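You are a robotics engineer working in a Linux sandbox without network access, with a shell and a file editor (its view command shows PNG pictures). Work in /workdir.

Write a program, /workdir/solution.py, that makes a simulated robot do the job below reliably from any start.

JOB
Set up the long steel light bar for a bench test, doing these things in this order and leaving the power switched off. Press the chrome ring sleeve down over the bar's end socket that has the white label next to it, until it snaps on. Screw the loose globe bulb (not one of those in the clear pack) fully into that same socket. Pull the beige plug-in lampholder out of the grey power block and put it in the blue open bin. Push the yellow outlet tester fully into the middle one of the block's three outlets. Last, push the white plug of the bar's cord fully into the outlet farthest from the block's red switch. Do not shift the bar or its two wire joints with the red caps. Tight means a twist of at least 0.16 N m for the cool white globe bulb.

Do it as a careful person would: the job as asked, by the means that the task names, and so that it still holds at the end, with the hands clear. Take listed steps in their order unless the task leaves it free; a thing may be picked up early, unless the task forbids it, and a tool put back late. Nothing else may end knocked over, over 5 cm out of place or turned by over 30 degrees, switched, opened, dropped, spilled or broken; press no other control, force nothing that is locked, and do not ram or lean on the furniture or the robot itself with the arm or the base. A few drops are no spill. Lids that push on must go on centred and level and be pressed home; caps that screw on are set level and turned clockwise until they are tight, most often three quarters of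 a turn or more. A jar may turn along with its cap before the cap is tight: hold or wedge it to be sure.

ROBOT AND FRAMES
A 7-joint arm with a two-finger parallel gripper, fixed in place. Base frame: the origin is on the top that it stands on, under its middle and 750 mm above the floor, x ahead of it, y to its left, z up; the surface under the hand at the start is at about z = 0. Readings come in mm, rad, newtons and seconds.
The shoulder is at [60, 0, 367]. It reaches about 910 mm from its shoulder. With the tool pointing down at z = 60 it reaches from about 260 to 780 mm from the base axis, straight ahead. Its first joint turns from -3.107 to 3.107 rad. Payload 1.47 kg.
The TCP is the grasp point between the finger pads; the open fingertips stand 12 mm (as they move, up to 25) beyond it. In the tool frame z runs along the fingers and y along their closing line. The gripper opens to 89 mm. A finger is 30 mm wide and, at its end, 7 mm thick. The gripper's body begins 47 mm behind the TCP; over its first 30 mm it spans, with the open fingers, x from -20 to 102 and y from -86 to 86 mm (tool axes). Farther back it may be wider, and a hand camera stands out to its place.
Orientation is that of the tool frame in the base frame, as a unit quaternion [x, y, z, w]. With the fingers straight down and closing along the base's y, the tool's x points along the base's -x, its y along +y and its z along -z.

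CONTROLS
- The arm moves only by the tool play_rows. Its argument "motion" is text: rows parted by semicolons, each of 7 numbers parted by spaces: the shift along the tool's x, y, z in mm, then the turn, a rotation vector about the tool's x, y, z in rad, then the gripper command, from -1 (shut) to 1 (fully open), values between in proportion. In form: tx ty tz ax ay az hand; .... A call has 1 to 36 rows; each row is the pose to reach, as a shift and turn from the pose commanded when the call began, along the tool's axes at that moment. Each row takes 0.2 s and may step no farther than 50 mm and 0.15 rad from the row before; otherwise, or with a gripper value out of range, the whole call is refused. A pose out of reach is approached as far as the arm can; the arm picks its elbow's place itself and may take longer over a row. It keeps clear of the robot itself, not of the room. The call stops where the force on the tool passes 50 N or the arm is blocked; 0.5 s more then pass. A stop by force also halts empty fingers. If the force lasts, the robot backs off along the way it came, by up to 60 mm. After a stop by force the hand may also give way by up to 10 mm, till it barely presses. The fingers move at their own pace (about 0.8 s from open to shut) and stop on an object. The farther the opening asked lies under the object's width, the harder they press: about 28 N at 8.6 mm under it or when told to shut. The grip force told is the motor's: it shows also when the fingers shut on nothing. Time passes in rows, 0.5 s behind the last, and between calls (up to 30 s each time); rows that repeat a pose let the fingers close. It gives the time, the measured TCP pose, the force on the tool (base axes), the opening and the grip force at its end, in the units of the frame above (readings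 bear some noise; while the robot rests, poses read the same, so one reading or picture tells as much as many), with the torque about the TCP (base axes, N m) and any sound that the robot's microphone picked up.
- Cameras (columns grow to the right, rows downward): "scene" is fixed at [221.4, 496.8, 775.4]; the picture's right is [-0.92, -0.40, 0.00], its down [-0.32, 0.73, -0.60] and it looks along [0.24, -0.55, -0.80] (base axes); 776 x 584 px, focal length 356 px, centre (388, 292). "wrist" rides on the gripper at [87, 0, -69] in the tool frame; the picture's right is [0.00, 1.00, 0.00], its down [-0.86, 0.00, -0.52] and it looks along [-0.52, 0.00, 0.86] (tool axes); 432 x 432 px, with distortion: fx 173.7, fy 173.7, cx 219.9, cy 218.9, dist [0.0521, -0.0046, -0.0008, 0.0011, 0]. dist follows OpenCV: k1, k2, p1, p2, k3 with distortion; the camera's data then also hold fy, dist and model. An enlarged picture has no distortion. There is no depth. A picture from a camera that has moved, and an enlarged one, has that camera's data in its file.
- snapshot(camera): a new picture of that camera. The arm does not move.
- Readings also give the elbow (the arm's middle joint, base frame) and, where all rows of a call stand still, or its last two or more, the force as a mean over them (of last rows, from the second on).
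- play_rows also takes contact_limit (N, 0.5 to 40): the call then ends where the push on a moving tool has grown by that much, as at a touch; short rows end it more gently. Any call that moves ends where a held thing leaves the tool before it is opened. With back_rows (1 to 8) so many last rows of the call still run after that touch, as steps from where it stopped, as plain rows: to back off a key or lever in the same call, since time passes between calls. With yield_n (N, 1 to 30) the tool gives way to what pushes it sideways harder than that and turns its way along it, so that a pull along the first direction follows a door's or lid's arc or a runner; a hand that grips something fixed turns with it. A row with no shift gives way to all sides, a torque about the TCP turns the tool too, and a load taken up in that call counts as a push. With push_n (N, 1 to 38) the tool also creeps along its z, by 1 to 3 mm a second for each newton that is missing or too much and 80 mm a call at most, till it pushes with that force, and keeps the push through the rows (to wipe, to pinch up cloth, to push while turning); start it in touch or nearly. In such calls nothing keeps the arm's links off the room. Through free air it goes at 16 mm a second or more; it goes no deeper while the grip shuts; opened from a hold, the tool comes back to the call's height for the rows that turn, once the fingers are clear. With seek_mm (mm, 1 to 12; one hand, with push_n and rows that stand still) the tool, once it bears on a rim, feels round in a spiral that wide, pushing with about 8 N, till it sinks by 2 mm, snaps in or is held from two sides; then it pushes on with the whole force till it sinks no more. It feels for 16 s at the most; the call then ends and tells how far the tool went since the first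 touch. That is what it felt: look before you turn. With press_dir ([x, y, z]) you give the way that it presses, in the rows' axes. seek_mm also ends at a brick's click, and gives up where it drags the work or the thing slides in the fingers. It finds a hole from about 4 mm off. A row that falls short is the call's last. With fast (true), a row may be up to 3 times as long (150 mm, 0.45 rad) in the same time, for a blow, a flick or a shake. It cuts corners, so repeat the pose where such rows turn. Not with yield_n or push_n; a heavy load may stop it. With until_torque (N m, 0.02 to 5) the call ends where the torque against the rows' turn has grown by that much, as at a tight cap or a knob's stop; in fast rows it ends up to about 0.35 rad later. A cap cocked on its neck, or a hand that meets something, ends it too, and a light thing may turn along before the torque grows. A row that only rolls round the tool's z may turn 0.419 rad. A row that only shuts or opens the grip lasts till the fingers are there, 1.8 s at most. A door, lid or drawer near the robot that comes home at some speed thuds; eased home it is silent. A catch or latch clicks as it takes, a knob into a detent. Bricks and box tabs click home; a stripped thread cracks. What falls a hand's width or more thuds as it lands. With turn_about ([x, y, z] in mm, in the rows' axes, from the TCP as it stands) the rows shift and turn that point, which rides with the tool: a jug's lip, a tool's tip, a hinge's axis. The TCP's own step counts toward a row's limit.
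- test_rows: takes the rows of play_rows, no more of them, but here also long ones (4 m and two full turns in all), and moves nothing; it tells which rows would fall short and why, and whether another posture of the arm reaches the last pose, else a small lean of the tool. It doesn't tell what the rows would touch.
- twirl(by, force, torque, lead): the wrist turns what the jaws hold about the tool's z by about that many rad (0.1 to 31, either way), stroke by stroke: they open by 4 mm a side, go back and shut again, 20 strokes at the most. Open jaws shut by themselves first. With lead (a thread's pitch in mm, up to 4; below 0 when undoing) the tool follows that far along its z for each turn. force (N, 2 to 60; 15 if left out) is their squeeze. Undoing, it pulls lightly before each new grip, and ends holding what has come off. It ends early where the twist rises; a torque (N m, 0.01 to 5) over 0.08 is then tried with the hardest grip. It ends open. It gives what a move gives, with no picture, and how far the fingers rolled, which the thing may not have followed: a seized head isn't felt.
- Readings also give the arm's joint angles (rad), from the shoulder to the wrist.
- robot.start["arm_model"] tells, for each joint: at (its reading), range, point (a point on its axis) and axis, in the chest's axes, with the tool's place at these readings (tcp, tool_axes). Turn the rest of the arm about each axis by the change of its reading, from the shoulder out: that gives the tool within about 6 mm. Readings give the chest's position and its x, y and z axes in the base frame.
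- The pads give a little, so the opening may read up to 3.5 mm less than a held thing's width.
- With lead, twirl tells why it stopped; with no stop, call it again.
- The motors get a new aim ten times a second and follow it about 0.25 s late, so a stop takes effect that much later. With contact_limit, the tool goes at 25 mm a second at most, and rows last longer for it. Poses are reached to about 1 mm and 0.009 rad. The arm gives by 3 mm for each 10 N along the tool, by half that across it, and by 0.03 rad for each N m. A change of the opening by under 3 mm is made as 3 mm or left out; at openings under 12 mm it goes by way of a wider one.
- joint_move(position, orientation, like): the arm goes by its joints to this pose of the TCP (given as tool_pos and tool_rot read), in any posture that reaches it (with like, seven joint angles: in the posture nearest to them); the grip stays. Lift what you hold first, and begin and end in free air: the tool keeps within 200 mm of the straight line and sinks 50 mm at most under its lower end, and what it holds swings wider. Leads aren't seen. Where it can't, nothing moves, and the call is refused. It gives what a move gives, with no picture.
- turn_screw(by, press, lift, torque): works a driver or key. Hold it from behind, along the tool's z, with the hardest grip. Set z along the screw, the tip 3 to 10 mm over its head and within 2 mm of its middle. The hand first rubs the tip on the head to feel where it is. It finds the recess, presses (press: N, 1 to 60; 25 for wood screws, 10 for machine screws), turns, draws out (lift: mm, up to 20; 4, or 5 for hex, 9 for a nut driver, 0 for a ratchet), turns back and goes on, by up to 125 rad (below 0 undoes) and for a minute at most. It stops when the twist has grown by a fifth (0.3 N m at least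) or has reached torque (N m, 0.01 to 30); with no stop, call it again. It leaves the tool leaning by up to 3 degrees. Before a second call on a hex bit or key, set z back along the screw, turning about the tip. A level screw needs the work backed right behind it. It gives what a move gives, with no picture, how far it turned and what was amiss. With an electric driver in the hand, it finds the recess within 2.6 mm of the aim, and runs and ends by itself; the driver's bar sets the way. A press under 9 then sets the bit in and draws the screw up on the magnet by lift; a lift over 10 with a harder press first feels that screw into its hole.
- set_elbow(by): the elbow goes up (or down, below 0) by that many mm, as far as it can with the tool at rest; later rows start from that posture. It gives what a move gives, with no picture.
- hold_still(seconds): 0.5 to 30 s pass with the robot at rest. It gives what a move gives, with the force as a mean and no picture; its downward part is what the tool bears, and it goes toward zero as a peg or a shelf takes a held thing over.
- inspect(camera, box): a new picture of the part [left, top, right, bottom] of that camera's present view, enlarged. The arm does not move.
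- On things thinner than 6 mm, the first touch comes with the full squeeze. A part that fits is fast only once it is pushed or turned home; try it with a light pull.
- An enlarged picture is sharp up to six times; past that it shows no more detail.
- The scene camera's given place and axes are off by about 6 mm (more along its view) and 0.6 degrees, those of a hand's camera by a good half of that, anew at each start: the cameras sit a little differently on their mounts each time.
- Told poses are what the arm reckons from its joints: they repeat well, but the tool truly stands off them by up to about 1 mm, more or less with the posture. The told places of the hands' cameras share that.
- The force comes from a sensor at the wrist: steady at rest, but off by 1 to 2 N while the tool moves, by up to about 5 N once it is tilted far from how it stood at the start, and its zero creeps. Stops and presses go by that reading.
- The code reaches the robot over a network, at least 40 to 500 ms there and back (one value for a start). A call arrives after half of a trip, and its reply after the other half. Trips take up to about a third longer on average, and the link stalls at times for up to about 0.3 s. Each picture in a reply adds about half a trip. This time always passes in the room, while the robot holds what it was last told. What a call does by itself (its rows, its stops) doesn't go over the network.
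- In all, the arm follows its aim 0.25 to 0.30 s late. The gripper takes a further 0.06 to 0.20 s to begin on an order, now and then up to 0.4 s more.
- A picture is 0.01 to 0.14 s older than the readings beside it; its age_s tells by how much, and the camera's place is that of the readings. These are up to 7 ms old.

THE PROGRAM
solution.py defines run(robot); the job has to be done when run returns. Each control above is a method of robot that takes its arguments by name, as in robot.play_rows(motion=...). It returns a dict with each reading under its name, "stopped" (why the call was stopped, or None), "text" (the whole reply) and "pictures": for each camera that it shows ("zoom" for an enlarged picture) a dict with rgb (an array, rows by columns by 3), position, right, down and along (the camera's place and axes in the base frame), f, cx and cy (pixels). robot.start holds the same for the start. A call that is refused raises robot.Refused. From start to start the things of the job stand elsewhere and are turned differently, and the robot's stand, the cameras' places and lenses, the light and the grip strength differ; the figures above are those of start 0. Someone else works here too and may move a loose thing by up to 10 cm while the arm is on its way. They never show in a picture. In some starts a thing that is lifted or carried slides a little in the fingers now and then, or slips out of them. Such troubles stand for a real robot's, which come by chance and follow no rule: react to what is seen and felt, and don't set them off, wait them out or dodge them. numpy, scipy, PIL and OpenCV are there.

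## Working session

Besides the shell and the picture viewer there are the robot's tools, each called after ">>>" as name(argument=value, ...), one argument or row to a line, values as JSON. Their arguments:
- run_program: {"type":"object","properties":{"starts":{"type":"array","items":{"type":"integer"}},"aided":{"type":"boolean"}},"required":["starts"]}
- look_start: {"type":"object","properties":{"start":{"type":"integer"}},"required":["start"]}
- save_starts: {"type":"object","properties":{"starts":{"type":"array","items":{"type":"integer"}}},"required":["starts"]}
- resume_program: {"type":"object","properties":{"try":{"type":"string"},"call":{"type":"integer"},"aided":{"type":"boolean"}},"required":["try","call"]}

Start 0 reads:
time: 0.0
tool_pos: [321.7, -209.8, 327.7]
tool_rot: [0.0, 1.0, 0.0, 0.0]
contact_force: [0.0, 0.0, 0.0]
moment: [0.0, 0.0, 0.0]
gripper_width: 88.9
finger_force: 0.0
joint angles: [-0.939, -0.473, 0.234, 2.477, 0.117, 1.131, 2.361]
elbow: [18.1, 77.9, 650.8]
chest position: [-0.0, -0.1, 367.0]
chest axes: [[1.0, 0.0, 0.0], [0.0, 1.0, 0.0], [0.0, 0.0, 1.0]]
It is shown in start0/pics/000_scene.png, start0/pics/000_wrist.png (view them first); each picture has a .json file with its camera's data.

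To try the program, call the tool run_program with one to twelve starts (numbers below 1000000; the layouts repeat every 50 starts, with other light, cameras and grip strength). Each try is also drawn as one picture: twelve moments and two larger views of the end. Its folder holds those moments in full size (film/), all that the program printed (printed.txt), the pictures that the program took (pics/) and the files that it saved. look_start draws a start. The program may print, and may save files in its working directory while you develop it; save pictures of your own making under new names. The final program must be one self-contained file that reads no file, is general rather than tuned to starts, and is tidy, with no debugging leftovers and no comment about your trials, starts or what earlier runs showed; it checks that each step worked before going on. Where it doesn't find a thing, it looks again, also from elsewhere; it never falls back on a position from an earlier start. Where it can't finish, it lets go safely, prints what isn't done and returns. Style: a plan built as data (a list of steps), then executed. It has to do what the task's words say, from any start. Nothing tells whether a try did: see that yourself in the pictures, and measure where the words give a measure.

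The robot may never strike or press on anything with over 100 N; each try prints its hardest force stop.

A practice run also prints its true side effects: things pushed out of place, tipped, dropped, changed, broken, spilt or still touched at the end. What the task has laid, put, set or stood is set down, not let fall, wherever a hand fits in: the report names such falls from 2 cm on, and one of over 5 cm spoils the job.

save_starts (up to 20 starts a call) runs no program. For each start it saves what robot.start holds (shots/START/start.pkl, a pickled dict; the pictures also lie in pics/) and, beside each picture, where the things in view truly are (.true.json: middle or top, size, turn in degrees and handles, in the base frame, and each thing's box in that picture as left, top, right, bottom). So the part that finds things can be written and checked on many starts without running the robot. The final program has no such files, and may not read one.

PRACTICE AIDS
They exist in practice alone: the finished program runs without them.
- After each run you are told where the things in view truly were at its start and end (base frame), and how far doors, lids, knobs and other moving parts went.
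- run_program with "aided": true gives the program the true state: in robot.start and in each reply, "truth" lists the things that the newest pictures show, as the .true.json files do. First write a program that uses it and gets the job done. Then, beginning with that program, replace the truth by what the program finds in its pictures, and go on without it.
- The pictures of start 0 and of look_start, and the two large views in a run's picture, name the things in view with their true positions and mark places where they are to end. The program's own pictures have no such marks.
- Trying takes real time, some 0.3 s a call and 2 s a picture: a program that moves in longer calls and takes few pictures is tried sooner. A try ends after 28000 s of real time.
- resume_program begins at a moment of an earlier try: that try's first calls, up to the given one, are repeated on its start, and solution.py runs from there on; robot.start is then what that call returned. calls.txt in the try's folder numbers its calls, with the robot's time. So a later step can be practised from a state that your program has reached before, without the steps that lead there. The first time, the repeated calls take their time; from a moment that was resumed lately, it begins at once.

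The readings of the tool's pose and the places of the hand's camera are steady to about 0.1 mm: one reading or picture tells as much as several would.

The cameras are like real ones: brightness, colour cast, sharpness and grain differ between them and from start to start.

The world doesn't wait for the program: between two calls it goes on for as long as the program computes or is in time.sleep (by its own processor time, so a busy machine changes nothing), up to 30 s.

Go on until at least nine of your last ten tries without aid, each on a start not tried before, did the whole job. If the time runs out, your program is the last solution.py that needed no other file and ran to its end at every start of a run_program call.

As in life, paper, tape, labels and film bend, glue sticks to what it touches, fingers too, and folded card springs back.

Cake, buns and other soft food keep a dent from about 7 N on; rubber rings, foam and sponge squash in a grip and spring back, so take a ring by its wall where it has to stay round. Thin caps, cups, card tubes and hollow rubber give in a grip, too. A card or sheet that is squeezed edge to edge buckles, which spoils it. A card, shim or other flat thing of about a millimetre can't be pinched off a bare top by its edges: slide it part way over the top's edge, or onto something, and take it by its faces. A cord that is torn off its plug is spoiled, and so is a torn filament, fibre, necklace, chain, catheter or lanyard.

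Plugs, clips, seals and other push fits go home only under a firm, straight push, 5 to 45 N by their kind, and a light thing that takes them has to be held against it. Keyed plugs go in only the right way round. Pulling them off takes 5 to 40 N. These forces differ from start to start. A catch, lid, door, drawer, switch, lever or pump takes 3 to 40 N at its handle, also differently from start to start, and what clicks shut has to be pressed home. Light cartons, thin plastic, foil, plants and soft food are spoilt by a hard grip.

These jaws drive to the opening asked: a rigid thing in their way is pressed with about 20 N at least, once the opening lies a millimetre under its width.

```bash
cd /workdir; ls -laR . | head -50; cat start0/pics/*.json; nproc; free -g; python3 -V; pip list 2>/dev/null
```

```text
.:
total 16
drwxr-xr-x  4 agent agent 4096 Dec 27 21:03 .
drwxr-xr-x 22 root  root  4096 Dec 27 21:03 ..
drwxr-xr-x  2 agent agent 4096 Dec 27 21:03 pics
drwxr-xr-x  3 agent agent 4096 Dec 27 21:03 start0

./pics:
total 8
drwxr-xr-x 2 agent agent 4096 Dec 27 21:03 .
drwxr-xr-x 4 agent agent 4096 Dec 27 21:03 ..

./start0:
total 12
drwxr-xr-x 3 agent agent 4096 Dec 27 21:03 .
drwxr-xr-x 4 agent agent 4096 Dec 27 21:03 ..
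drwxr-xr-x 2 agent agent 4096 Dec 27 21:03 pics

./start0/pics:
total 1024
drwxr-xr-x 2 agent agent   4096 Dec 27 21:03 .
drwxr-xr-x 3 agent agent   4096 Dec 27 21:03 ..
-rw-r--r-- 1 agent agent    195 Jan  1  1970 000_scene.json
-rw-r--r-- 1 agent agent 737030 Jan  1  1970 000_scene.png
-rw-r--r-- 1 agent agent    273 Jan  1  1970 000_wrist.json
-rw-r--r-- 1 agent agent 292217 Jan  1  1970 000_wrist.png
{"position": [221.4, 496.8, 775.4], "right": [-0.915, -0.4035, 0.0], "down": [-0.3238, 0.7343, -0.5966], "along": [0.2407, -0.5459, -0.8026], "f": 356.1, "cx": 388.0, "cy": 292.0, "age_s": 0.028}{"position": [234.3, -209.8, 397.4], "right": [0.0024, 1.0, 0.0007], "down": [0.8553, -0.0024, 0.5181], "along": [0.5181, -0.0007, -0.8553], "f": 173.7, "cx": 219.9, "cy": 218.9, "fy": 173.7, "dist": [0.0521, -0.0046, -0.0008, 0.0011, 0], "model": "radial", "age_s": 0.033}2
               total        used        free      shared  buff/cache   available
Mem:               3           0           3           0           0           3
Swap:              0           0           0
Python 3.13.15
```

View /workdir/start0/pics/000_scene.png

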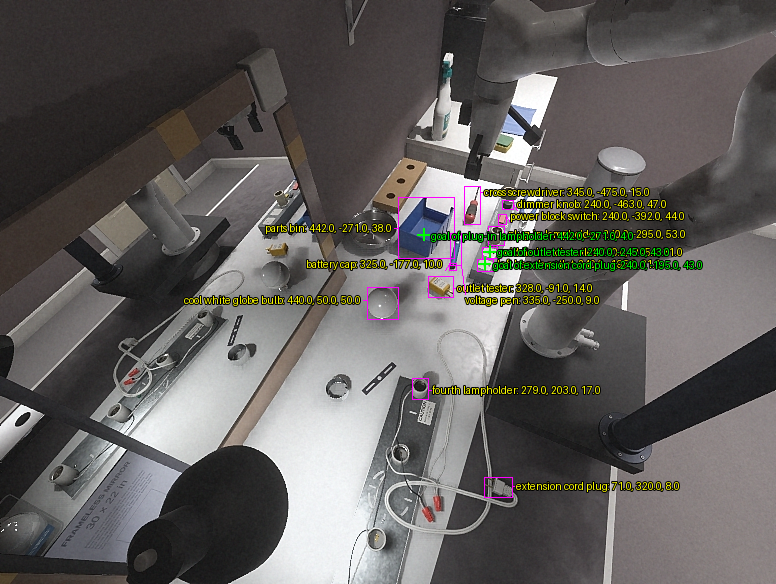

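View /workdir/start0/pics/000_wrist.png

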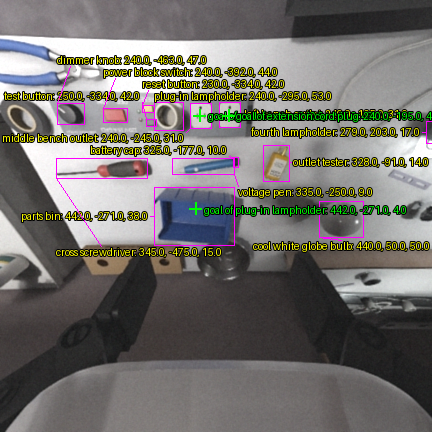

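>>> save_starts(
  starts=[0,1,2,3,4,5,6,7,8,9,10,11,12,13,14,15,16,17,18,19],
)

```text
shots/0: start.pkl, pics/000_scene.true.json, pics/000_wrist.true.json
shots/1: start.pkl, pics/000_scene.true.json, pics/000_wrist.true.json
shots/2: start.pkl, pics/000_scene.true.json, pics/000_wrist.true.json
shots/3: start.pkl, pics/000_scene.true.json, pics/000_wrist.true.json
shots/4: start.pkl, pics/000_scene.true.json, pics/000_wrist.true.json
shots/5: start.pkl, pics/000_scene.true.json, pics/000_wrist.true.json
shots/6: start.pkl, pics/000_scene.true.json, pics/000_wrist.true.json
shots/7: start.pkl, pics/000_scene.true.json, pics/000_wrist.true.json
shots/8: start.pkl, pics/000_scene.true.json, pics/000_wrist.true.json
shots/9: start.pkl, pics/000_scene.true.json, pics/000_wrist.true.json
shots/10: start.pkl, pics/000_scene.true.json, pics/000_wrist.true.json
shots/11: start.pkl, pics/000_scene.true.json, pics/000_wrist.true.json
shots/12: start.pkl, pics/000_scene.true.json, pics/000_wrist.true.json
shots/13: start.pkl, pics/000_scene.true.json, pics/000_wrist.true.json
shots/14: start.pkl, pics/000_scene.true.json, pics/000_wrist.true.json
shots/15: start.pkl, pics/000_scene.true.json, pics/000_wrist.true.json
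shots/16: start.pkl, pics/000_scene.true.json, pics/000_wrist.true.json
shots/17: start.pkl, pics/000_scene.true.json, pics/000_wrist.true.json
shots/18: start.pkl, pics/000_scene.true.json, pics/000_wrist.true.json
shots/19: start.pkl, pics/000_scene.true.json, pics/000_wrist.true.json
```

>>> look_start(
  start=1,
)

```text
time: 0.0
tool_pos: [532.8, 5.3, 369.5]
tool_rot: [0.002, 1.0, 0.001, 0.001]
contact_force: [0.0, 0.0, 0.0]
moment: [0.0, 0.0, 0.0]
gripper_width: 88.9
finger_force: 0.0
joint angles: [1.806, -0.846, -1.325, 1.873, -0.813, 1.546, -2.517]
elbow: [159.3, -192.9, 571.1]
chest position: [0.0, -0.1, 367.1]
chest axes: [[1.0, -0.0002, 0.0], [0.0002, 1.0, 0.0], [0.0, 0.0, 1.0]]
pictures: runs/002_start1/pics/000_scene.png, runs/002_start1/pics/000_wrist.png
```

```bash
cd /workdir; ls -R shots/0; cat shots/0/pics/000_scene.true.json; echo; cat shots/0/pics/000_wrist.true.json; python3 -c "
import pickle
d=pickle.load(open('shots/0/start.pkl','rb'))
for k,v in d.items():
    if k!='pictures': print(k,v)
for k,v in d['pictures'].items():
    print(k,{a:(b if a!='rgb' else b.shape) for a,b in v.items()})
import cv2,scipy,numpy,PIL
print(cv2.__version__,scipy.__version__,numpy.__version__,PIL.__version__)
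"
```

```text
shots/0:
pics
start.pkl

shots/0/pics:
000_scene.json
000_scene.png
000_scene.true.json
000_wrist.json
000_wrist.png
000_wrist.true.json
{"time_s": 0.0, "things": [{"name": "fourth lampholder", "centre": [279.0, 203.0, 17.0], "moves": "turns", "axis": [0.0, 0.0, 1.0], "pivot": [279.0, 203.0, 0.0], "now": 0.0, "shut_open": [-2.0, 2.0], "box": [412, 378, 428, 399]}, {"name": "plug-in lampholder", "centre": [240.0, -295.0, 53.0], "size": [35.0, 35.0, 57.0], "yaw": -90.0, "tilt": 0, "foot_top_z": [24.0, 81.0], "box": [488, 226, 504, 245]}, {"name": "parts bin", "top": [442.0, -271.0, 4.0], "size": [91.0, 151.0], "yaw": -6.0}, {"name": "outlet tester", "centre": [328.0, -91.0, 14.0], "size": [32.0, 27.0, 72.0], "yaw": -107.0, "tilt": 90, "foot_top_z": [0.0, 27.0], "box": [428, 276, 453, 297]}, {"name": "middle bench outlet", "centre": [240.0, -245.0, 31.0], "size": [36.0, 36.0, 18.0], "yaw": -90.0, "tilt": 0, "foot_top_z": [22.0, 40.0], "box": [482, 247, 497, 258]}, {"name": "extension cord plug", "centre": [71.0, 320.0, 8.0], "size": [23.0, 15.0, 50.0], "yaw": -91.0, "tilt": 92, "foot_top_z": [0.0, 16.0], "box": [484, 477, 512, 497]}, {"name": "left bench outlet", "centre": [240.0, -195.0, 31.0], "size": [36.0, 36.0, 18.0], "yaw": -90.0, "tilt": 0, "foot_top_z": [22.0, 40.0], "box": [477, 259, 493, 271]}, {"name": "test button", "centre": [250.0, -334.0, 42.0], "handles": [[250.0, -334.0, 45.0]], "moves": "slides", "axis": [0.0, 0.0, -1.0], "now": -0.0, "shut_open": [0.0, 3.0]}, {"name": "battery cap", "centre": [325.0, -177.0, 10.0], "size": [18.0, 18.0, 6.0], "yaw": 99.0, "tilt": 90, "foot_top_z": [0.0, 19.0], "box": [449, 263, 456, 270]}, {"name": "voltage pen", "centre": [335.0, -250.0, 9.0], "size": [19.0, 18.0, 141.0], "yaw": 99.0, "tilt": 90, "foot_top_z":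 [0.0, 19.0], "box": [450, 233, 461, 265]}, {"name": "reset button", "centre": [230.0, -334.0, 42.0], "handles": [[230.0, -334.0, 45.0]], "moves": "slides", "axis": [0.0, 0.0, -1.0], "now": -0.0, "shut_open": [0.0, 3.0]}, {"name": "parts bin", "centre": [442.0, -271.0, 38.0], "size": [105.0, 165.0, 75.0], "yaw": -6.0, "tilt": 0, "foot_top_z": [0.0, 75.0], "handles": [[434.0, -350.0, 37.0]], "box": [398, 197, 454, 258]}, {"name": "power block switch", "centre": [240.0, -392.0, 44.0], "handles": [[240.0, -402.0, 50.0], [240.0, -380.0, 46.0]], "moves": "turns", "axis": [1.0, 0.0, 0.0], "pivot": [240.0, -392.0, 42.0], "now": -12.0, "shut_open": [-12.0, 12.0], "box": [498, 214, 506, 224]}, {"name": "dimmer knob", "centre": [240.0, -463.0, 47.0], "handles": [[240.0, -463.0, 49.0]], "moves": "turns", "axis": [0.0, 0.0, -1.0], "pivot": [240.0, -463.0, 40.0], "now": 135.0, "shut_open": [-135.0, 135.0], "box": [502, 200, 513, 209]}, {"name": "cool white globe bulb", "centre": [440.0, 50.0, 50.0], "size": [77.0, 77.0, 100.0], "yaw": -90.0, "tilt": 0, "foot_top_z": [0.0, 100.0], "box": [367, 287, 398, 319]}, {"name": "cross screwdriver", "centre": [345.0, -475.0, 15.0], "size": [204.0, 34.0, 31.0], "yaw": -84.0, "tilt": 0, "foot_top_z": [0.0, 31.0], "handles": [[339.0, -419.0, 15.0]], "box": [464, 186, 480, 224]}]}
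{"time_s": 0.0, "things": [{"name": "fourth lampholder", "centre": [279.0, 203.0, 17.0], "moves": "turns", "axis": [0.0, 0.0, 1.0], "pivot": [279.0, 203.0, 0.0], "now": 0.0, "shut_open": [-2.0, 2.0], "box": [426, 121, 445, 143]}, {"name": "plug-in lampholder", "centre": [240.0, -295.0, 53.0], "size": [35.0, 35.0, 57.0], "yaw": -90.0, "tilt": 0, "foot_top_z": [24.0, 81.0], "box": [154, 102, 183, 130]}, {"name": "parts bin", "top": [442.0, -271.0, 4.0], "size": [91.0, 151.0], "yaw": -6.0}, {"name": "outlet tester", "centre": [328.0, -91.0, 14.0], "size": [32.0, 27.0, 72.0], "yaw": -107.0, "tilt": 90, "foot_top_z": [0.0, 27.0], "box": [263, 145, 289, 181]}, {"name": "middle bench outlet", "centre": [240.0, -245.0, 31.0], "size": [36.0, 36.0, 18.0], "yaw": -90.0, "tilt": 0, "foot_top_z": [22.0, 40.0], "box": [190, 103, 211, 128]}, {"name": "extension cord plug", "centre": [71.0, 320.0, 8.0], "size": [23.0, 15.0, 50.0], "yaw": -91.0, "tilt": 92, "foot_top_z": [0.0, 16.0]}, {"name": "left bench outlet", "centre": [240.0, -195.0, 31.0], "size": [36.0, 36.0, 18.0], "yaw": -90.0, "tilt": 0, "foot_top_z": [22.0, 40.0], "box": [219, 102, 240, 127]}, {"name": "test button", "centre": [250.0, -334.0, 42.0], "handles": [[250.0, -334.0, 45.0]], "moves": "slides", "axis": [0.0, 0.0, -1.0], "now": -0.0, "shut_open": [0.0, 3.0], "box": [146, 119, 156, 126]}, {"name": "battery cap", "centre": [325.0, -177.0, 10.0], "size": [18.0, 18.0, 6.0], "yaw": 99.0, "tilt": 90, "foot_top_z": [0.0, 19.0], "box": [233, 157, 238, 167]}, {"name": "voltage pen", "centre": [335.0, -250.0, 9.0], "size": [19.0, 18.0, 141.0], "yaw": 99.0, "tilt": 90, "foot_top_z": [0.0, 19.0], "box": [172, 158, 234, 174]}, {"name": "reset button", "centre": [230.0, -334.0, 42.0], "handles": [[230.0, -334.0, 45.0]], "moves": "slides",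 "axis": [0.0, 0.0, -1.0], "now": -0.0, "shut_open": [0.0, 3.0], "box": [142, 105, 154, 112]}, {"name": "parts bin", "centre": [442.0, -271.0, 38.0], "size": [105.0, 165.0, 75.0], "yaw": -6.0, "tilt": 0, "foot_top_z": [0.0, 75.0], "handles": [[434.0, -350.0, 37.0]], "box": [154, 187, 234, 245]}, {"name": "power block switch", "centre": [240.0, -392.0, 44.0], "handles": [[240.0, -402.0, 50.0], [240.0, -380.0, 46.0]], "moves": "turns", "axis": [1.0, 0.0, 0.0], "pivot": [240.0, -392.0, 42.0], "now": -12.0, "shut_open": [-12.0, 12.0], "box": [103, 108, 127, 122]}, {"name": "dimmer knob", "centre": [240.0, -463.0, 47.0], "handles": [[240.0, -463.0, 49.0]], "moves": "turns", "axis": [0.0, 0.0, -1.0], "pivot": [240.0, -463.0, 40.0], "now": 135.0, "shut_open": [-135.0, 135.0], "box": [57, 103, 84, 124]}, {"name": "cool white globe bulb", "centre": [440.0, 50.0, 50.0], "size": [77.0, 77.0, 100.0], "yaw": -90.0, "tilt": 0, "foot_top_z": [0.0, 100.0], "box": [319, 201, 363, 237]}, {"name": "cross screwdriver", "centre": [345.0, -475.0, 15.0], "size": [204.0, 34.0, 31.0], "yaw": -84.0, "tilt": 0, "foot_top_z": [0.0, 31.0], "handles": [[339.0, -419.0, 15.0]], "box": [56, 158, 147, 178]}]}stopped None
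text time: 0.0
tool_pos: [321.7, -209.8, 327.7]
tool_rot: [0.0, 1.0, 0.0, 0.0]
contact_force: [0.0, 0.0, 0.0]
moment: [0.0, 0.0, 0.0]
gripper_width: 88.9
finger_force: 0.0
joint angles: [-0.939, -0.473, 0.234, 2.477, 0.117, 1.131, 2.361]
elbow: [18.1, 77.9, 650.8]
chest position: [-0.0, -0.1, 367.0]
chest axes: [[1.0, 0.0, 0.0], [0.0, 1.0, 0.0], [0.0, 0.0, 1.0]]
time 0.0
tool_pos [321.7, -209.8, 327.7]
tool_rot [0.0, 1.0, 0.0, 0.0]
contact_force [0.0, 0.0, 0.0]
moment [0.0, 0.0, 0.0]
gripper_width 88.9
finger_force 0.0
joint angles [-0.939, -0.473, 0.234, 2.477, 0.117, 1.131, 2.361]
elbow [18.1, 77.9, 650.8]
chest position [-0.0, -0.1, 367.0]
chest axes [[1.0, 0.0, 0.0], [0.0, 1.0, 0.0], [0.0, 0.0, 1.0]]
arm_model {'at': [-0.93916, -0.47351, 0.23353, 2.47645, 0.11746, 1.13028, 2.36108], 'range': [[-3.05433, 3.05433], [-2.02458, 2.05949], [-3.05433, 3.05433], [-0.05236, 3.15905], [-3.05433, 3.05433], [-1.65806, 3.10669], [-3.05433, 3.05433]], 'point': [[60.0, 0.0, 0.0], [60.0, 0.0, 0.0], [-18.9, 107.8, 260.8], [17.7, 78.3, 284.1], [267.5, -156.4, 207.6], [267.5, -156.4, 207.6], [321.6, -209.8, 110.6]], 'axis': [[0.0, 0.0, 1.0], [0.807, 0.5905, 0.0], [-0.2693, 0.368, 0.89], [0.6635, 0.7407, -0.1055], [0.6426, -0.6365, -0.4265], [0.7038, 0.7104, 0.0004], [0.0003, 0.0003, -1.0]], 'slides': [False, False, False, False, False, False, False], 'tcp': [321.6, -209.8, -39.2], 'tool_axes': [[-1.0, 0.0003, -0.0003], [0.0003, 1.0, 0.0003], [0.0003, 0.0003, -1.0]]}
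scene {'position': array([221.4, 496.8, 775.4]), 'right': array([-0.915 , -0.4035,  0.    ]), 'down': array([-0.3238,  0.7343, -0.5966]), 'along': array([ 0.2407, -0.5459, -0.8026]), 'f': 356.1, 'cx': 388.0, 'cy': 292.0, 'age_s': 0.028, 'rgb': (584, 776, 3)}
wrist {'position': array([ 234.3, -209.8,  397.4]), 'right': array([2.4e-03, 1.0e+00, 7.0e-04]), 'down': array([ 0.8553, -0.0024,  0.5181]), 'along': array([ 5.181e-01, -7.000e-04, -8.553e-01]), 'f': 173.7, 'cx': 219.9, 'cy': 218.9, 'fy': 173.7, 'dist': array([ 0.0521, -0.0046, -0.0008,  0.0011,  0.    ]), 'model': 'radial', 'age_s': 0.033, 'rgb': (432, 432, 3)}
4.12.0 1.16.1 2.3.5 12.3.0
```

View /workdir/runs/002_start1/pics/000_scene.png

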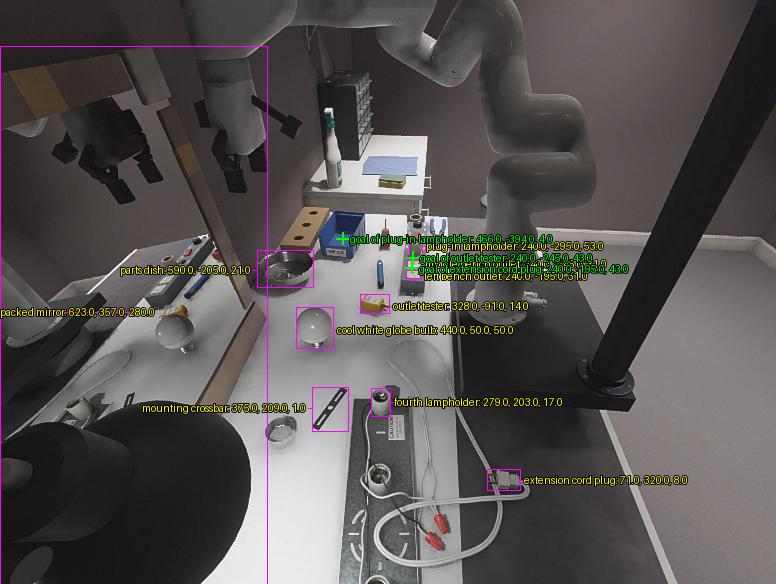

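```bash
cd /workdir; cat > tab.py <<'E'
import json,glob,pickle,sys,collections
T=collections.defaultdict(dict)
for s in range(50):
    for c in ('scene','wrist'):
        try: d=json.load(open(f'shots/{s}/pics/000_{c}.true.json'))
        except: continue
        for t in d['things']:
            if 'centre' in t: T[t['name']][s]=(t['centre'],t.get('yaw'),t.get('tilt'),t.get('size'))
for n,v in T.items():
    print(n, next(iter(v.values()))[3])
    print('   ',' | '.join(f"{s}:{[int(a) for a in x[0]]},{x[1]},{x[2]}" for s,x in v.items()))
for s in range(50):
    try: d=pickle.load(open(f'shots/{s}/start.pkl','rb'))
    except: continue
    p=d['pictures']
    print(s,d['tool_pos'],d['tool_rot'],p['scene']['position'],p['scene']['along'],p['scene']['f'],p['scene']['rgb'].shape,p['wrist']['f'],p['wrist']['rgb'].shape,d['chest position'])
E
python3 tab.py
```

```text
fourth lampholder None
    0:[279, 203, 17],None,None | 1:[279, 203, 17],None,None | 2:[279, 603, 17],None,None | 3:[279, 203, 17],None,None | 4:[279, 603, 17],None,None | 5:[279, 203, 17],None,None | 6:[279, 253, 17],None,None | 7:[279, 153, 17],None,None | 8:[279, 253, 17],None,None | 9:[229, 253, 17],None,None | 10:[279, 253, 17],None,None | 11:[279, 253, 17],None,None | 12:[279, 603, 17],None,None | 13:[279, 203, 17],None,None | 14:[279, 253, 17],None,None | 15:[279, 203, 17],None,None | 16:[229, 203, 17],None,None | 17:[279, 603, 17],None,None | 18:[279, 253, 17],None,None | 19:[279, 203, 17],None,None
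plug-in lampholder [35.0, 35.0, 57.0]
    0:[240, -295, 53],-90.0,0 | 1:[240, -295, 53],-90.0,0 | 2:[240, 105, 53],-90.0,0 | 3:[240, -295, 53],-90.0,0 | 4:[240, 105, 53],-90.0,0 | 5:[240, -295, 53],-90.0,0 | 6:[240, -245, 53],-90.0,0 | 7:[240, -345, 53],-90.0,0 | 8:[240, -245, 53],-90.0,0 | 9:[190, -245, 53],-90.0,0 | 10:[240, -245, 53],-90.0,0 | 11:[240, -245, 53],-90.0,0 | 12:[240, 105, 53],-90.0,0 | 13:[240, -295, 53],-90.0,0 | 14:[240, -245, 53],-90.0,0 | 15:[240, -295, 53],-90.0,0 | 16:[190, -295, 53],-90.0,0 | 17:[240, 105, 53],-90.0,0 | 18:[240, -245, 53],-90.0,0 | 19:[240, -295, 53],-90.0,0
outlet tester [32.0, 27.0, 72.0]
    0:[328, -91, 14],-107.0,90 | 1:[328, -91, 14],-107.0,90 | 2:[329, 309, 14],-107.0,90 | 3:[328, -91, 14],-107.0,90 | 4:[328, 309, 14],-107.0,90 | 5:[328, -91, 14],-107.0,90 | 6:[328, -41, 14],-107.0,90 | 7:[328, -141, 14],-107.0,90 | 8:[328, -41, 14],-107.0,90 | 9:[278, -41, 14],-107.0,90 | 10:[328, -41, 14],-107.0,90 | 11:[328, -41, 14],-107.0,90 | 12:[329, 309, 14],-107.0,90 | 13:[328, -91, 14],-107.0,90 | 14:[328, -41, 14],-107.0,90 | 15:[328, -91, 14],-107.0,90 | 16:[278, -91, 14],-107.0,90 | 17:[329, 309, 14],-107.0,90 | 18:[328, -41, 14],-107.0,90 | 19:[328, -91, 14],-107.0,90
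middle bench outlet [36.0, 36.0, 18.0]
    0:[240, -245, 31],-90.0,0 | 1:[240, -245, 31],-90.0,0 | 2:[240, 155, 31],-90.0,0 | 3:[240, -245, 31],-90.0,0 | 4:[240, 155, 31],-90.0,0 | 5:[240, -245, 31],-90.0,0 | 6:[240, -195, 31],-90.0,0 | 7:[240, -295, 31],-90.0,0 | 8:[240, -195, 31],-90.0,0 | 9:[190, -195, 31],-90.0,0 | 10:[240, -195, 31],-90.0,0 | 11:[240, -195, 31],-90.0,0 | 12:[240, 155, 31],-90.0,0 | 13:[240, -245, 31],-90.0,0 | 14:[240, -195, 31],-90.0,0 | 15:[240, -245, 31],-90.0,0 | 16:[190, -245, 31],-90.0,0 | 17:[240, 155, 31],-90.0,0 | 18:[240, -195, 31],-90.0,0 | 19:[240, -245, 31],-90.0,0
extension cord plug [23.0, 15.0, 50.0]
    0:[71, 320, 8],-91.0,92 | 1:[71, 320, 8],-91.0,92 | 2:[71, 720, 8],-91.0,92 | 3:[71, 320, 8],-91.0,92 | 4:[71, 720, 8],-91.0,92 | 5:[71, 320, 8],-91.0,92 | 6:[71, 370, 8],-91.0,92 | 7:[71, 270, 8],-91.0,92 | 8:[71, 370, 8],-91.0,92 | 9:[21, 370, 8],-91.0,92 | 10:[71, 370, 8],-91.0,92 | 11:[71, 370, 8],-91.0,92 | 12:[71, 720, 8],-91.0,92 | 13:[71, 320, 8],-91.0,92 | 14:[71, 370, 8],-91.0,92 | 15:[71, 320, 8],-91.0,92 | 16:[21, 320, 8],-91.0,92 | 17:[71, 720, 8],-91.0,92 | 18:[71, 370, 8],-91.0,92 | 19:[71, 320, 8],-91.0,92
left bench outlet [36.0, 36.0, 18.0]
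    0:[240, -195, 31],-90.0,0 | 1:[240, -195, 31],-90.0,0 | 2:[240, 205, 31],-90.0,0 | 3:[240, -195, 31],-90.0,0 | 4:[240, 205, 31],-90.0,0 | 5:[240, -195, 31],-90.0,0 | 6:[240, -145, 31],-90.0,0 | 7:[240, -245, 31],-90.0,0 | 8:[240, -145, 31],-90.0,0 | 9:[190, -145, 31],-90.0,0 | 10:[240, -145, 31],-90.0,0 | 11:[240, -145, 31],-90.0,0 | 12:[240, 205, 31],-90.0,0 | 13:[240, -195, 31],-90.0,0 | 14:[240, -145, 31],-90.0,0 | 15:[240, -195, 31],-90.0,0 | 16:[190, -195, 31],-90.0,0 | 17:[240, 205, 31],-90.0,0 | 18:[240, -145, 31],-90.0,0 | 19:[240, -195, 31],-90.0,0
test button None
    0:[250, -334, 42],None,None | 3:[250, -334, 42],None,None | 4:[250, 66, 42],None,None | 5:[250, -334, 42],None,None | 6:[250, -284, 42],None,None | 7:[250, -384, 42],None,None | 11:[250, -284, 42],None,None | 13:[250, -334, 42],None,None | 17:[250, 66, 42],None,None | 19:[250, -334, 42],None,None
battery cap [18.0, 18.0, 6.0]
    0:[325, -177, 10],99.0,90 | 2:[325, 223, 10],99.0,90 | 3:[324, -177, 10],99.0,90 | 4:[325, 223, 10],99.0,90 | 5:[324, -177, 10],99.0,90 | 6:[325, -127, 10],99.0,90 | 7:[324, -227, 10],99.0,90 | 8:[325, -127, 10],99.0,90 | 11:[325, -127, 10],99.0,90 | 13:[324, -177, 10],99.0,90 | 14:[325, -127, 10],99.0,90 | 15:[324, -177, 10],99.0,90 | 16:[274, -177, 10],99.0,90 | 17:[325, 223, 10],99.0,90 | 19:[324, -177, 10],99.0,90
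voltage pen [19.0, 18.0, 141.0]
    0:[335, -250, 9],99.0,90 | 2:[335, 150, 9],99.0,90 | 3:[335, -250, 9],99.0,90 | 4:[335, 150, 9],99.0,90 | 5:[335, -250, 9],99.0,90 | 6:[335, -200, 9],99.0,90 | 7:[335, -300, 9],99.0,90 | 8:[335, -200, 9],99.0,90 | 11:[335, -200, 9],99.0,90 | 13:[335, -250, 9],99.0,90 | 15:[335, -250, 9],99.0,90 | 16:[285, -250, 9],99.0,90 | 17:[335, 150, 9],99.0,90 | 19:[335, -250, 9],99.0,90
reset button None
    0:[230, -334, 42],None,None | 2:[230, 66, 42],None,None | 3:[230, -334, 42],None,None | 4:[230, 66, 42],None,None | 5:[230, -334, 42],None,None | 7:[230, -384, 42],None,None | 11:[230, -284, 42],None,None | 13:[230, -334, 42],None,None
parts bin [105.0, 165.0, 75.0]
    0:[442, -271, 38],-6.0,0 | 2:[423, 158, 38],178.0,0 | 3:[472, -422, 38],176.0,0 | 5:[466, -406, 38],-8.0,0 | 6:[471, -337, 38],179.0,0 | 7:[463, -437, 38],163.0,0 | 8:[449, -215, 38],179.0,0 | 11:[445, -287, 38],-3.0,0 | 15:[463, -402, 38],7.0,0 | 16:[422, -457, 38],-179.0,0 | 17:[480, -33, 38],180.0,0 | 19:[444, -350, 38],3.0,0
power block switch None
    0:[240, -392, 44],None,None | 2:[240, 8, 44],None,None | 3:[240, -392, 44],None,None | 5:[240, -392, 44],None,None | 6:[240, -342, 44],None,None | 7:[240, -442, 44],None,None | 11:[240, -342, 44],None,None | 13:[240, -392, 44],None,None | 16:[190, -392, 44],None,None | 17:[240, 8, 44],None,None | 19:[240, -392, 44],None,None
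dimmer knob None
    0:[240, -463, 47],None,None | 3:[240, -463, 47],None,None | 5:[240, -463, 47],None,None | 13:[240, -463, 47],None,None
cool white globe bulb [77.0, 77.0, 100.0]
    0:[440, 50, 50],-90.0,0 | 1:[440, 50, 50],-90.0,0 | 2:[440, 450, 50],-90.0,0 | 6:[440, 100, 50],-90.0,0 | 7:[440, 0, 50],-90.0,0 | 8:[440, 100, 50],-90.0,0 | 9:[390, 100, 50],-90.0,0 | 11:[440, 100, 50],-90.0,0 | 13:[440, 50, 50],-90.0,0 | 14:[440, 100, 50],-90.0,0 | 15:[440, 50, 50],-90.0,0 | 16:[390, 50, 50],-90.0,0 | 19:[440, 50, 50],-90.0,0
cross screwdriver [204.0, 34.0, 31.0]
    0:[345, -475, 15],-84.0,0 | 3:[345, -475, 15],-84.0,0 | 5:[345, -475, 15],-84.0,0 | 6:[345, -425, 15],-84.0,0 | 7:[345, -525, 15],-84.0,0 | 11:[345, -425, 15],-84.0,0 | 13:[345, -475, 15],-84.0,0 | 17:[345, -75, 15],-84.0,0 | 19:[345, -475, 15],-84.0,0
packed mirror [764.0, 117.0, 559.0]
    1:[623, 357, 280],-90.0,0 | 8:[623, 407, 280],-90.0,0 | 9:[573, 407, 280],-90.0,0 | 10:[623, 407, 280],-90.0,0 | 14:[623, 407, 280],-90.0,0 | 15:[623, 357, 280],-90.0,0
parts dish [150.0, 146.0, 42.0]
    1:[590, -205, 21],-90.0,0 | 5:[590, -205, 21],-90.0,0 | 6:[590, -155, 21],-90.0,0 | 7:[590, -255, 21],-90.0,0 | 8:[590, -155, 21],-90.0,0 | 11:[590, -155, 21],-90.0,0 | 13:[590, -205, 21],-90.0,0 | 15:[590, -205, 21],-90.0,0 | 16:[540, -205, 21],-90.0,0 | 17:[590, 195, 21],-90.0,0 | 19:[590, -205, 21],-90.0,0
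mounting crossbar [100.0, 16.0, 2.0]
    1:[375, 209, 1],-111.0,0 | 8:[375, 259, 1],-111.0,0 | 9:[325, 259, 1],-111.0,0 | 10:[375, 259, 1],-111.0,0 | 14:[375, 259, 1],-111.0,0 | 15:[375, 209, 1],-111.0,0 | 18:[375, 259, 1],-111.0,0
pliers [173.0, 40.0, 16.0]
    3:[183, -499, 8],88.0,1
voltage pen button None
    6:[338, -214, 20],None,None | 8:[338, -214, 20],None,None | 15:[338, -264, 20],None,None | 16:[288, -264, 20],None,None | 17:[338, 136, 20],None,None | 19:[338, -264, 20],None,None
chrome socket sleeve [50.0, 50.0, 22.0]
    8:[448, 327, 11],-90.0,0 | 9:[398, 327, 11],-90.0,0 | 10:[448, 327, 11],-90.0,0 | 14:[448, 327, 11],-90.0,0 | 15:[448, 277, 11],-90.0,0
desk lamp shade None
    10:[382, 606, 403],None,None | 18:[382, 606, 403],None,None
black lead None
    10:[251, 412, 34],None,None | 14:[251, 412, 34],None,None | 18:[251, 412, 34],None,None
white lead None
    10:[244, 416, 30],None,None | 14:[244, 416, 30],None,None | 18:[244, 416, 30],None,None
third lampholder None
    10:[264, 397, 17],None,None | 14:[264, 397, 17],None,None | 18:[264, 397, 17],None,None
vanity light bar [482.0, 106.0, 20.0]
    10:[257, 469, 10],-84.0,0
split cord end [14.0, 7.0, 5.0]
    10:[188, 338, 2],-90.0,0 | 14:[188, 338, 2],-90.0,0 | 18:[188, 338, 2],-90.0,0
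live cord tail None
    10:[197, 401, 3],None,None
extension cord None
    12:[169, 652, 5],None,None | 14:[169, 302, 5],None,None | 18:[169, 302, 5],None,None
cardboard bulb tray [268.0, 92.0, 27.0]
    17:[605, -65, 14],-90.0,0
desk lamp button None
    18:[377, 629, 463],None,None
neutral cord tail None
    18:[181, 385, 3],None,None
0 [321.7, -209.8, 327.7] [0.0, 1.0, 0.0, 0.0] [221.4 496.8 775.4] [ 0.2407 -0.5459 -0.8026] 356.1 (584, 776, 3) 173.7 (432, 432, 3) [-0.0, -0.1, 367.0]
1 [532.8, 5.3, 369.5] [0.002, 1.0, 0.001, 0.001] [220.4 645.4 616.4] [ 0.0752 -0.7845 -0.6155] 383.5 (584, 776, 3) 173.7 (432, 432, 3) [0.0, -0.1, 367.1]
2 [267.1, 291.8, 322.1] [0.0, 1.0, 0.0, 0.0] [221.  647.7 614.8] [ 0.1742 -0.3916 -0.9035] 283.1 (584, 776, 3) 173.7 (432, 432, 3) [-0.0, -0.0, 367.0]
3 [361.5, -345.1, 307.1] [0.0, 1.0, 0.0, 0.001] [220.  495.7 616.1] [-0.0019 -0.7339 -0.6793] 291.2 (584, 776, 3) 173.7 (432, 432, 3) [0.2, 0.0, 367.1]
4 [105.0, 345.3, 336.0] [0.0, 1.0, 0.0, 0.0] [ 222.1 -495.5  616.9] [ 0.3691  0.763  -0.5306] 397.4 (584, 776, 3) 173.7 (432, 432, 3) [0.1, 0.1, 367.0]
5 [415.7, -273.1, 376.8] [0.0, 1.0, 0.001, 0.0] [ 50.2 645.2 616.7] [ 0.0354 -0.8195 -0.5719] 374.7 (584, 776, 3) 173.7 (432, 432, 3) [0.1, 0.0, 366.9]
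6 [448.2, -116.1, 321.0] [0.0, 1.0, 0.0, 0.0] [222.4 647.4 615.4] [ 0.404  -0.4545 -0.7939] 278.6 (584, 776, 3) 173.7 (432, 432, 3) [0.1, -0.2, 367.0]
7 [398.1, -240.1, 301.8] [0.001, 1.0, -0.001, 0.0] [219.7 495.7 616. ] [-0.053  -0.7324 -0.6788] 312.5 (584, 776, 3) 173.7 (432, 432, 3) [0.1, 0.1, 367.1]
8 [461.3, 38.8, 284.8] [0.001, 1.0, 0.0, 0.0] [221.9 497.4 615.1] [ 0.3327 -0.4385 -0.8349] 328.9 (584, 776, 3) 173.7 (432, 432, 3) [-0.2, -0.1, 367.0]
9 [369.0, 124.7, 385.0] [0.001, 1.0, 0.0, 0.0] [222.  498.  614.9] [ 0.3497 -0.3456 -0.8708] 260.0 (584, 776, 3) 173.7 (432, 432, 3) [0.0, 0.1, 367.0]
10 [330.2, 346.4, 368.4] [0.0, 1.0, 0.0, 0.0] [ 50.7 646.2 775.7] [ 0.1278 -0.6486 -0.7503] 391.5 (584, 776, 3) 173.7 (432, 432, 3) [-0.1, -0.1, 367.1]
11 [421.7, -175.3, 314.5] [0.0, 1.0, 0.0, 0.0] [ 52.4 646.2 616.2] [ 0.4078 -0.6428 -0.6485] 400.6 (584, 776, 3) 173.7 (432, 432, 3) [0.1, -0.1, 367.0]
12 [39.9, 423.3, 344.3] [0.0, 1.0, 0.0, 0.0] [398.3 648.3 774.7] [-0.2917 -0.2928 -0.9106] 307.7 (584, 776, 3) 173.7 (432, 432, 3) [0.1, -0.0, 366.8]
13 [362.6, -252.3, 285.2] [0.001, 1.0, 0.0, 0.0] [ 49.5 645.9 615.8] [-0.0797 -0.6959 -0.7137] 328.8 (584, 776, 3) 173.7 (432, 432, 3) [-0.1, -0.2, 367.0]
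14 [366.6, 160.8, 329.4] [-0.001, 1.0, 0.0, 0.0] [ 52.  496.8 615.6] [ 0.3437 -0.555  -0.7576] 366.8 (584, 776, 3) 173.7 (432, 432, 3) [-0.1, -0.1, 367.0]
15 [460.8, -41.0, 276.0] [0.0, 1.0, 0.0, 0.0] [218.3 496.  616.1] [-0.2884 -0.6844 -0.6696] 290.2 (584, 776, 3) 173.7 (432, 432, 3) [0.1, -0.1, 367.0]
16 [433.3, -142.4, 315.6] [0.0, 1.0, 0.0, 0.0] [220.7 645.6 616.3] [ 0.1109 -0.7599 -0.6405] 398.0 (584, 776, 3) 173.7 (432, 432, 3) [0.1, 0.1, 367.1]
17 [452.2, 98.2, 323.0] [0.001, 1.0, 0.0, 0.0] [ 55.  647.2 611.4] [ 0.4832 -0.2713 -0.8324] 260.3 (584, 776, 3) 173.7 (432, 432, 3) [0.1, 0.0, 366.9]
18 [249.9, 275.6, 377.4] [0.001, 1.0, 0.0, -0.001] [397.1 648.5 775.2] [-0.5007 -0.2549 -0.8272] 292.0 (584, 776, 3) 173.7 (432, 432, 3) [0.1, -0.2, 367.1]
19 [450.5, -206.8, 323.4] [0.0, 1.0, 0.0, 0.0] [220.7 496.1 615.8] [ 0.1063 -0.6707 -0.7341] 319.7 (584, 776, 3) 173.7 (432, 432, 3) [0.1, -0.1, 367.1]
```

```bash
cd /workdir; cat > mont.py <<'E'
import sys,cv2,numpy as np
def mont(files,out,cols=3,w=None):
    ims=[cv2.imread(f) for f in files]
    if w: ims=[cv2.resize(i,(w,int(i.shape[0]*w/i.shape[1])),interpolation=cv2.INTER_AREA if w<i.shape[1] else cv2.INTER_CUBIC) for i in ims]
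    H=max(i.shape[0] for i in ims);W=max(i.shape[1] for i in ims)
    rows=(len(ims)+cols-1)//cols
    M=np.zeros((rows*H,cols*W,3),np.uint8)
    for k,i in enumerate(ims):
        M[k//cols*H:k//cols*H+i.shape[0],k%cols*W:k%cols*W+i.shape[1]]=i
    cv2.imwrite(out,M)
if __name__=='__main__':
    mont(sys.argv[4:],sys.argv[1],int(sys.argv[2]),int(sys.argv[3]) or None)
E
mkdir -p v; python3 mont.py v/a.png 2 0 shots/{2,4,9,10}/pics/000_scene.png;  python3 mont.py v/b.png 2 0 shots/{12,14,17,18}/pics/000_scene.png
```

```text
(no output)
```

View /workdir/v/a.png

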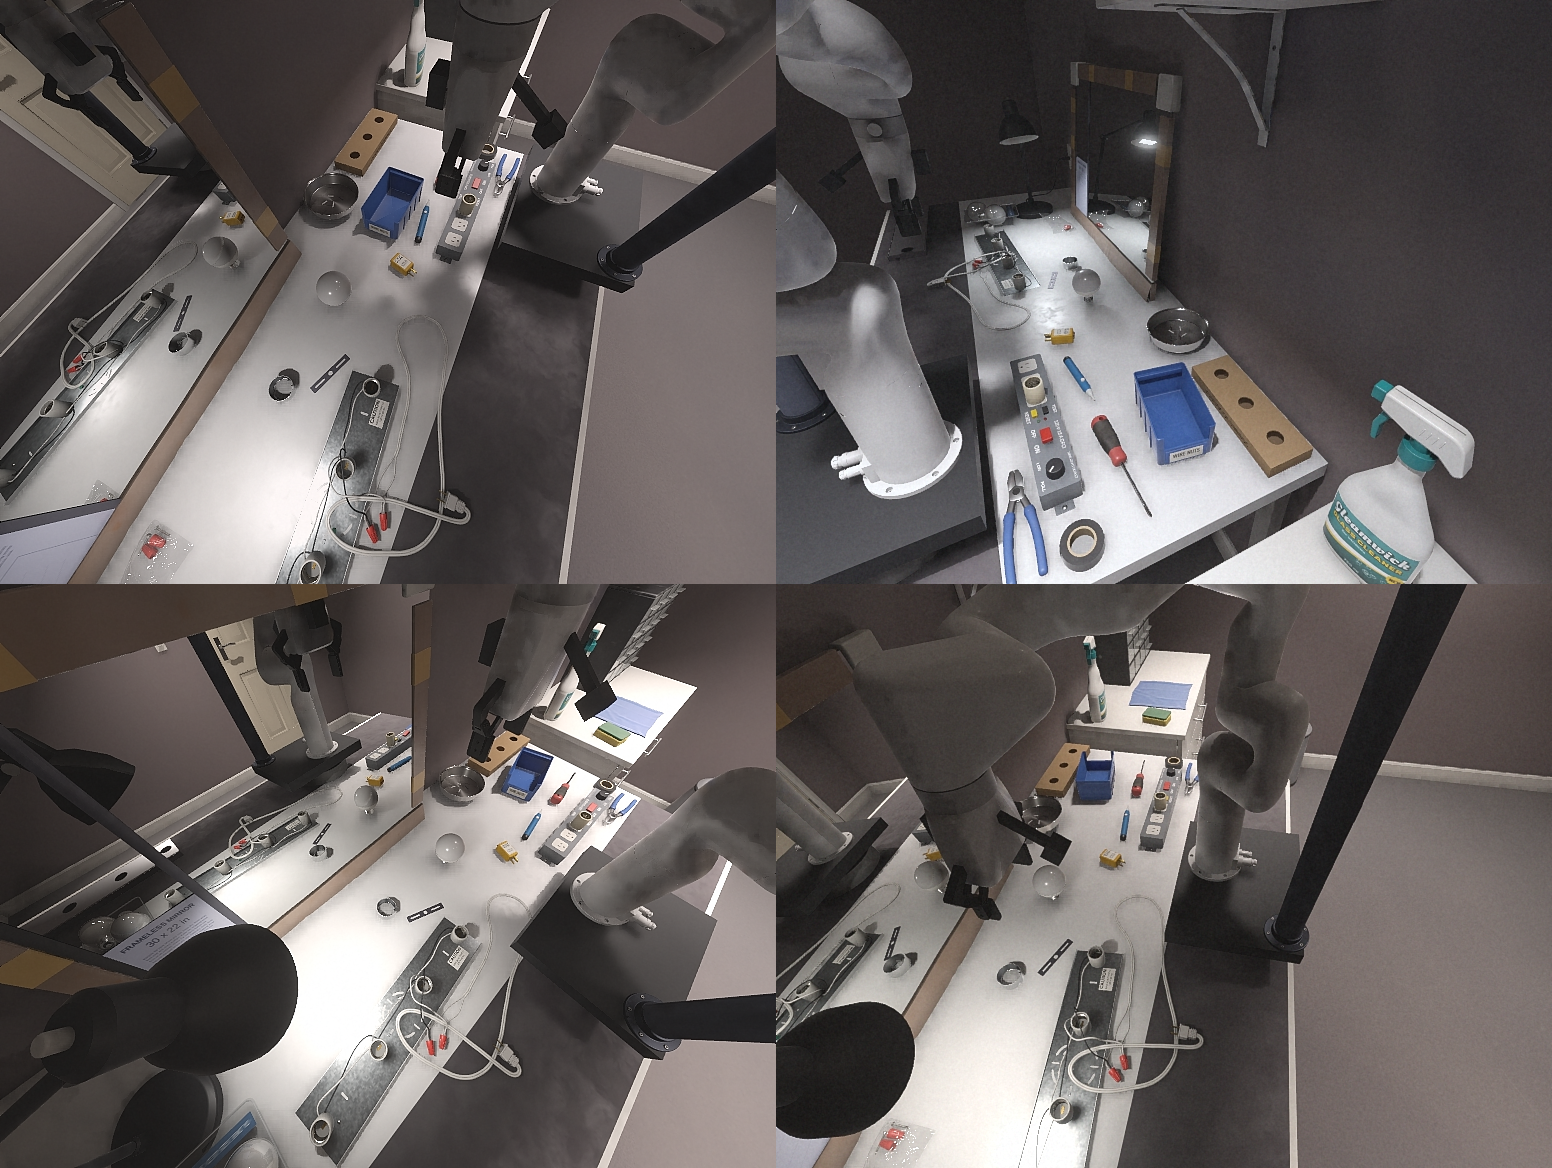

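View /workdir/v/b.png

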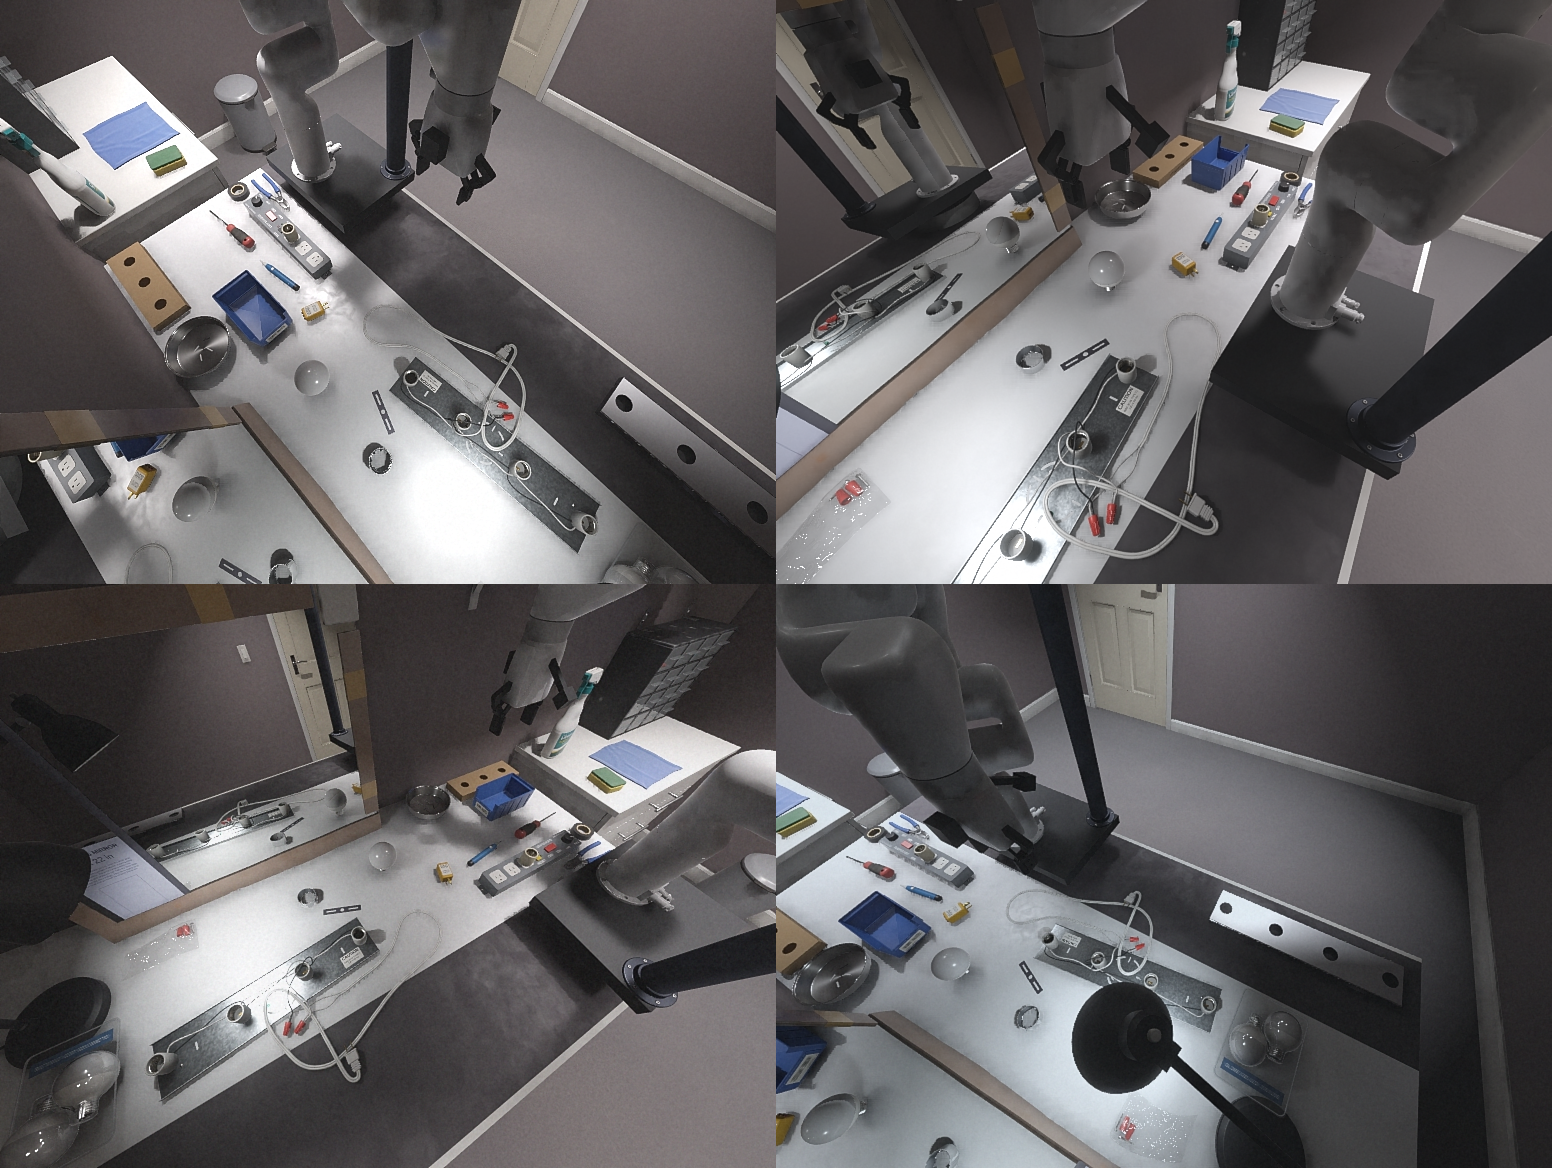

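>>> save_starts(
  starts=[20,21,22,23,24,25,26,27,28,29,30,31,32,33,34],
)

```text
shots/20: start.pkl, pics/000_scene.true.json, pics/000_wrist.true.json
shots/21: start.pkl, pics/000_scene.true.json, pics/000_wrist.true.json
shots/22: start.pkl, pics/000_scene.true.json, pics/000_wrist.true.json
shots/23: start.pkl, pics/000_scene.true.json, pics/000_wrist.true.json
shots/24: start.pkl, pics/000_scene.true.json, pics/000_wrist.true.json
shots/25: start.pkl, pics/000_scene.true.json, pics/000_wrist.true.json
shots/26: start.pkl, pics/000_scene.true.json, pics/000_wrist.true.json
shots/27: start.pkl, pics/000_scene.true.json, pics/000_wrist.true.json
shots/28: start.pkl, pics/000_scene.true.json, pics/000_wrist.true.json
shots/29: start.pkl, pics/000_scene.true.json, pics/000_wrist.true.json
shots/30: start.pkl, pics/000_scene.true.json, pics/000_wrist.true.json
shots/31: start.pkl, pics/000_scene.true.json, pics/000_wrist.true.json
shots/32: start.pkl, pics/000_scene.true.json, pics/000_wrist.true.json
shots/33: start.pkl, pics/000_scene.true.json, pics/000_wrist.true.json
shots/34: start.pkl, pics/000_scene.true.json, pics/000_wrist.true.json
```

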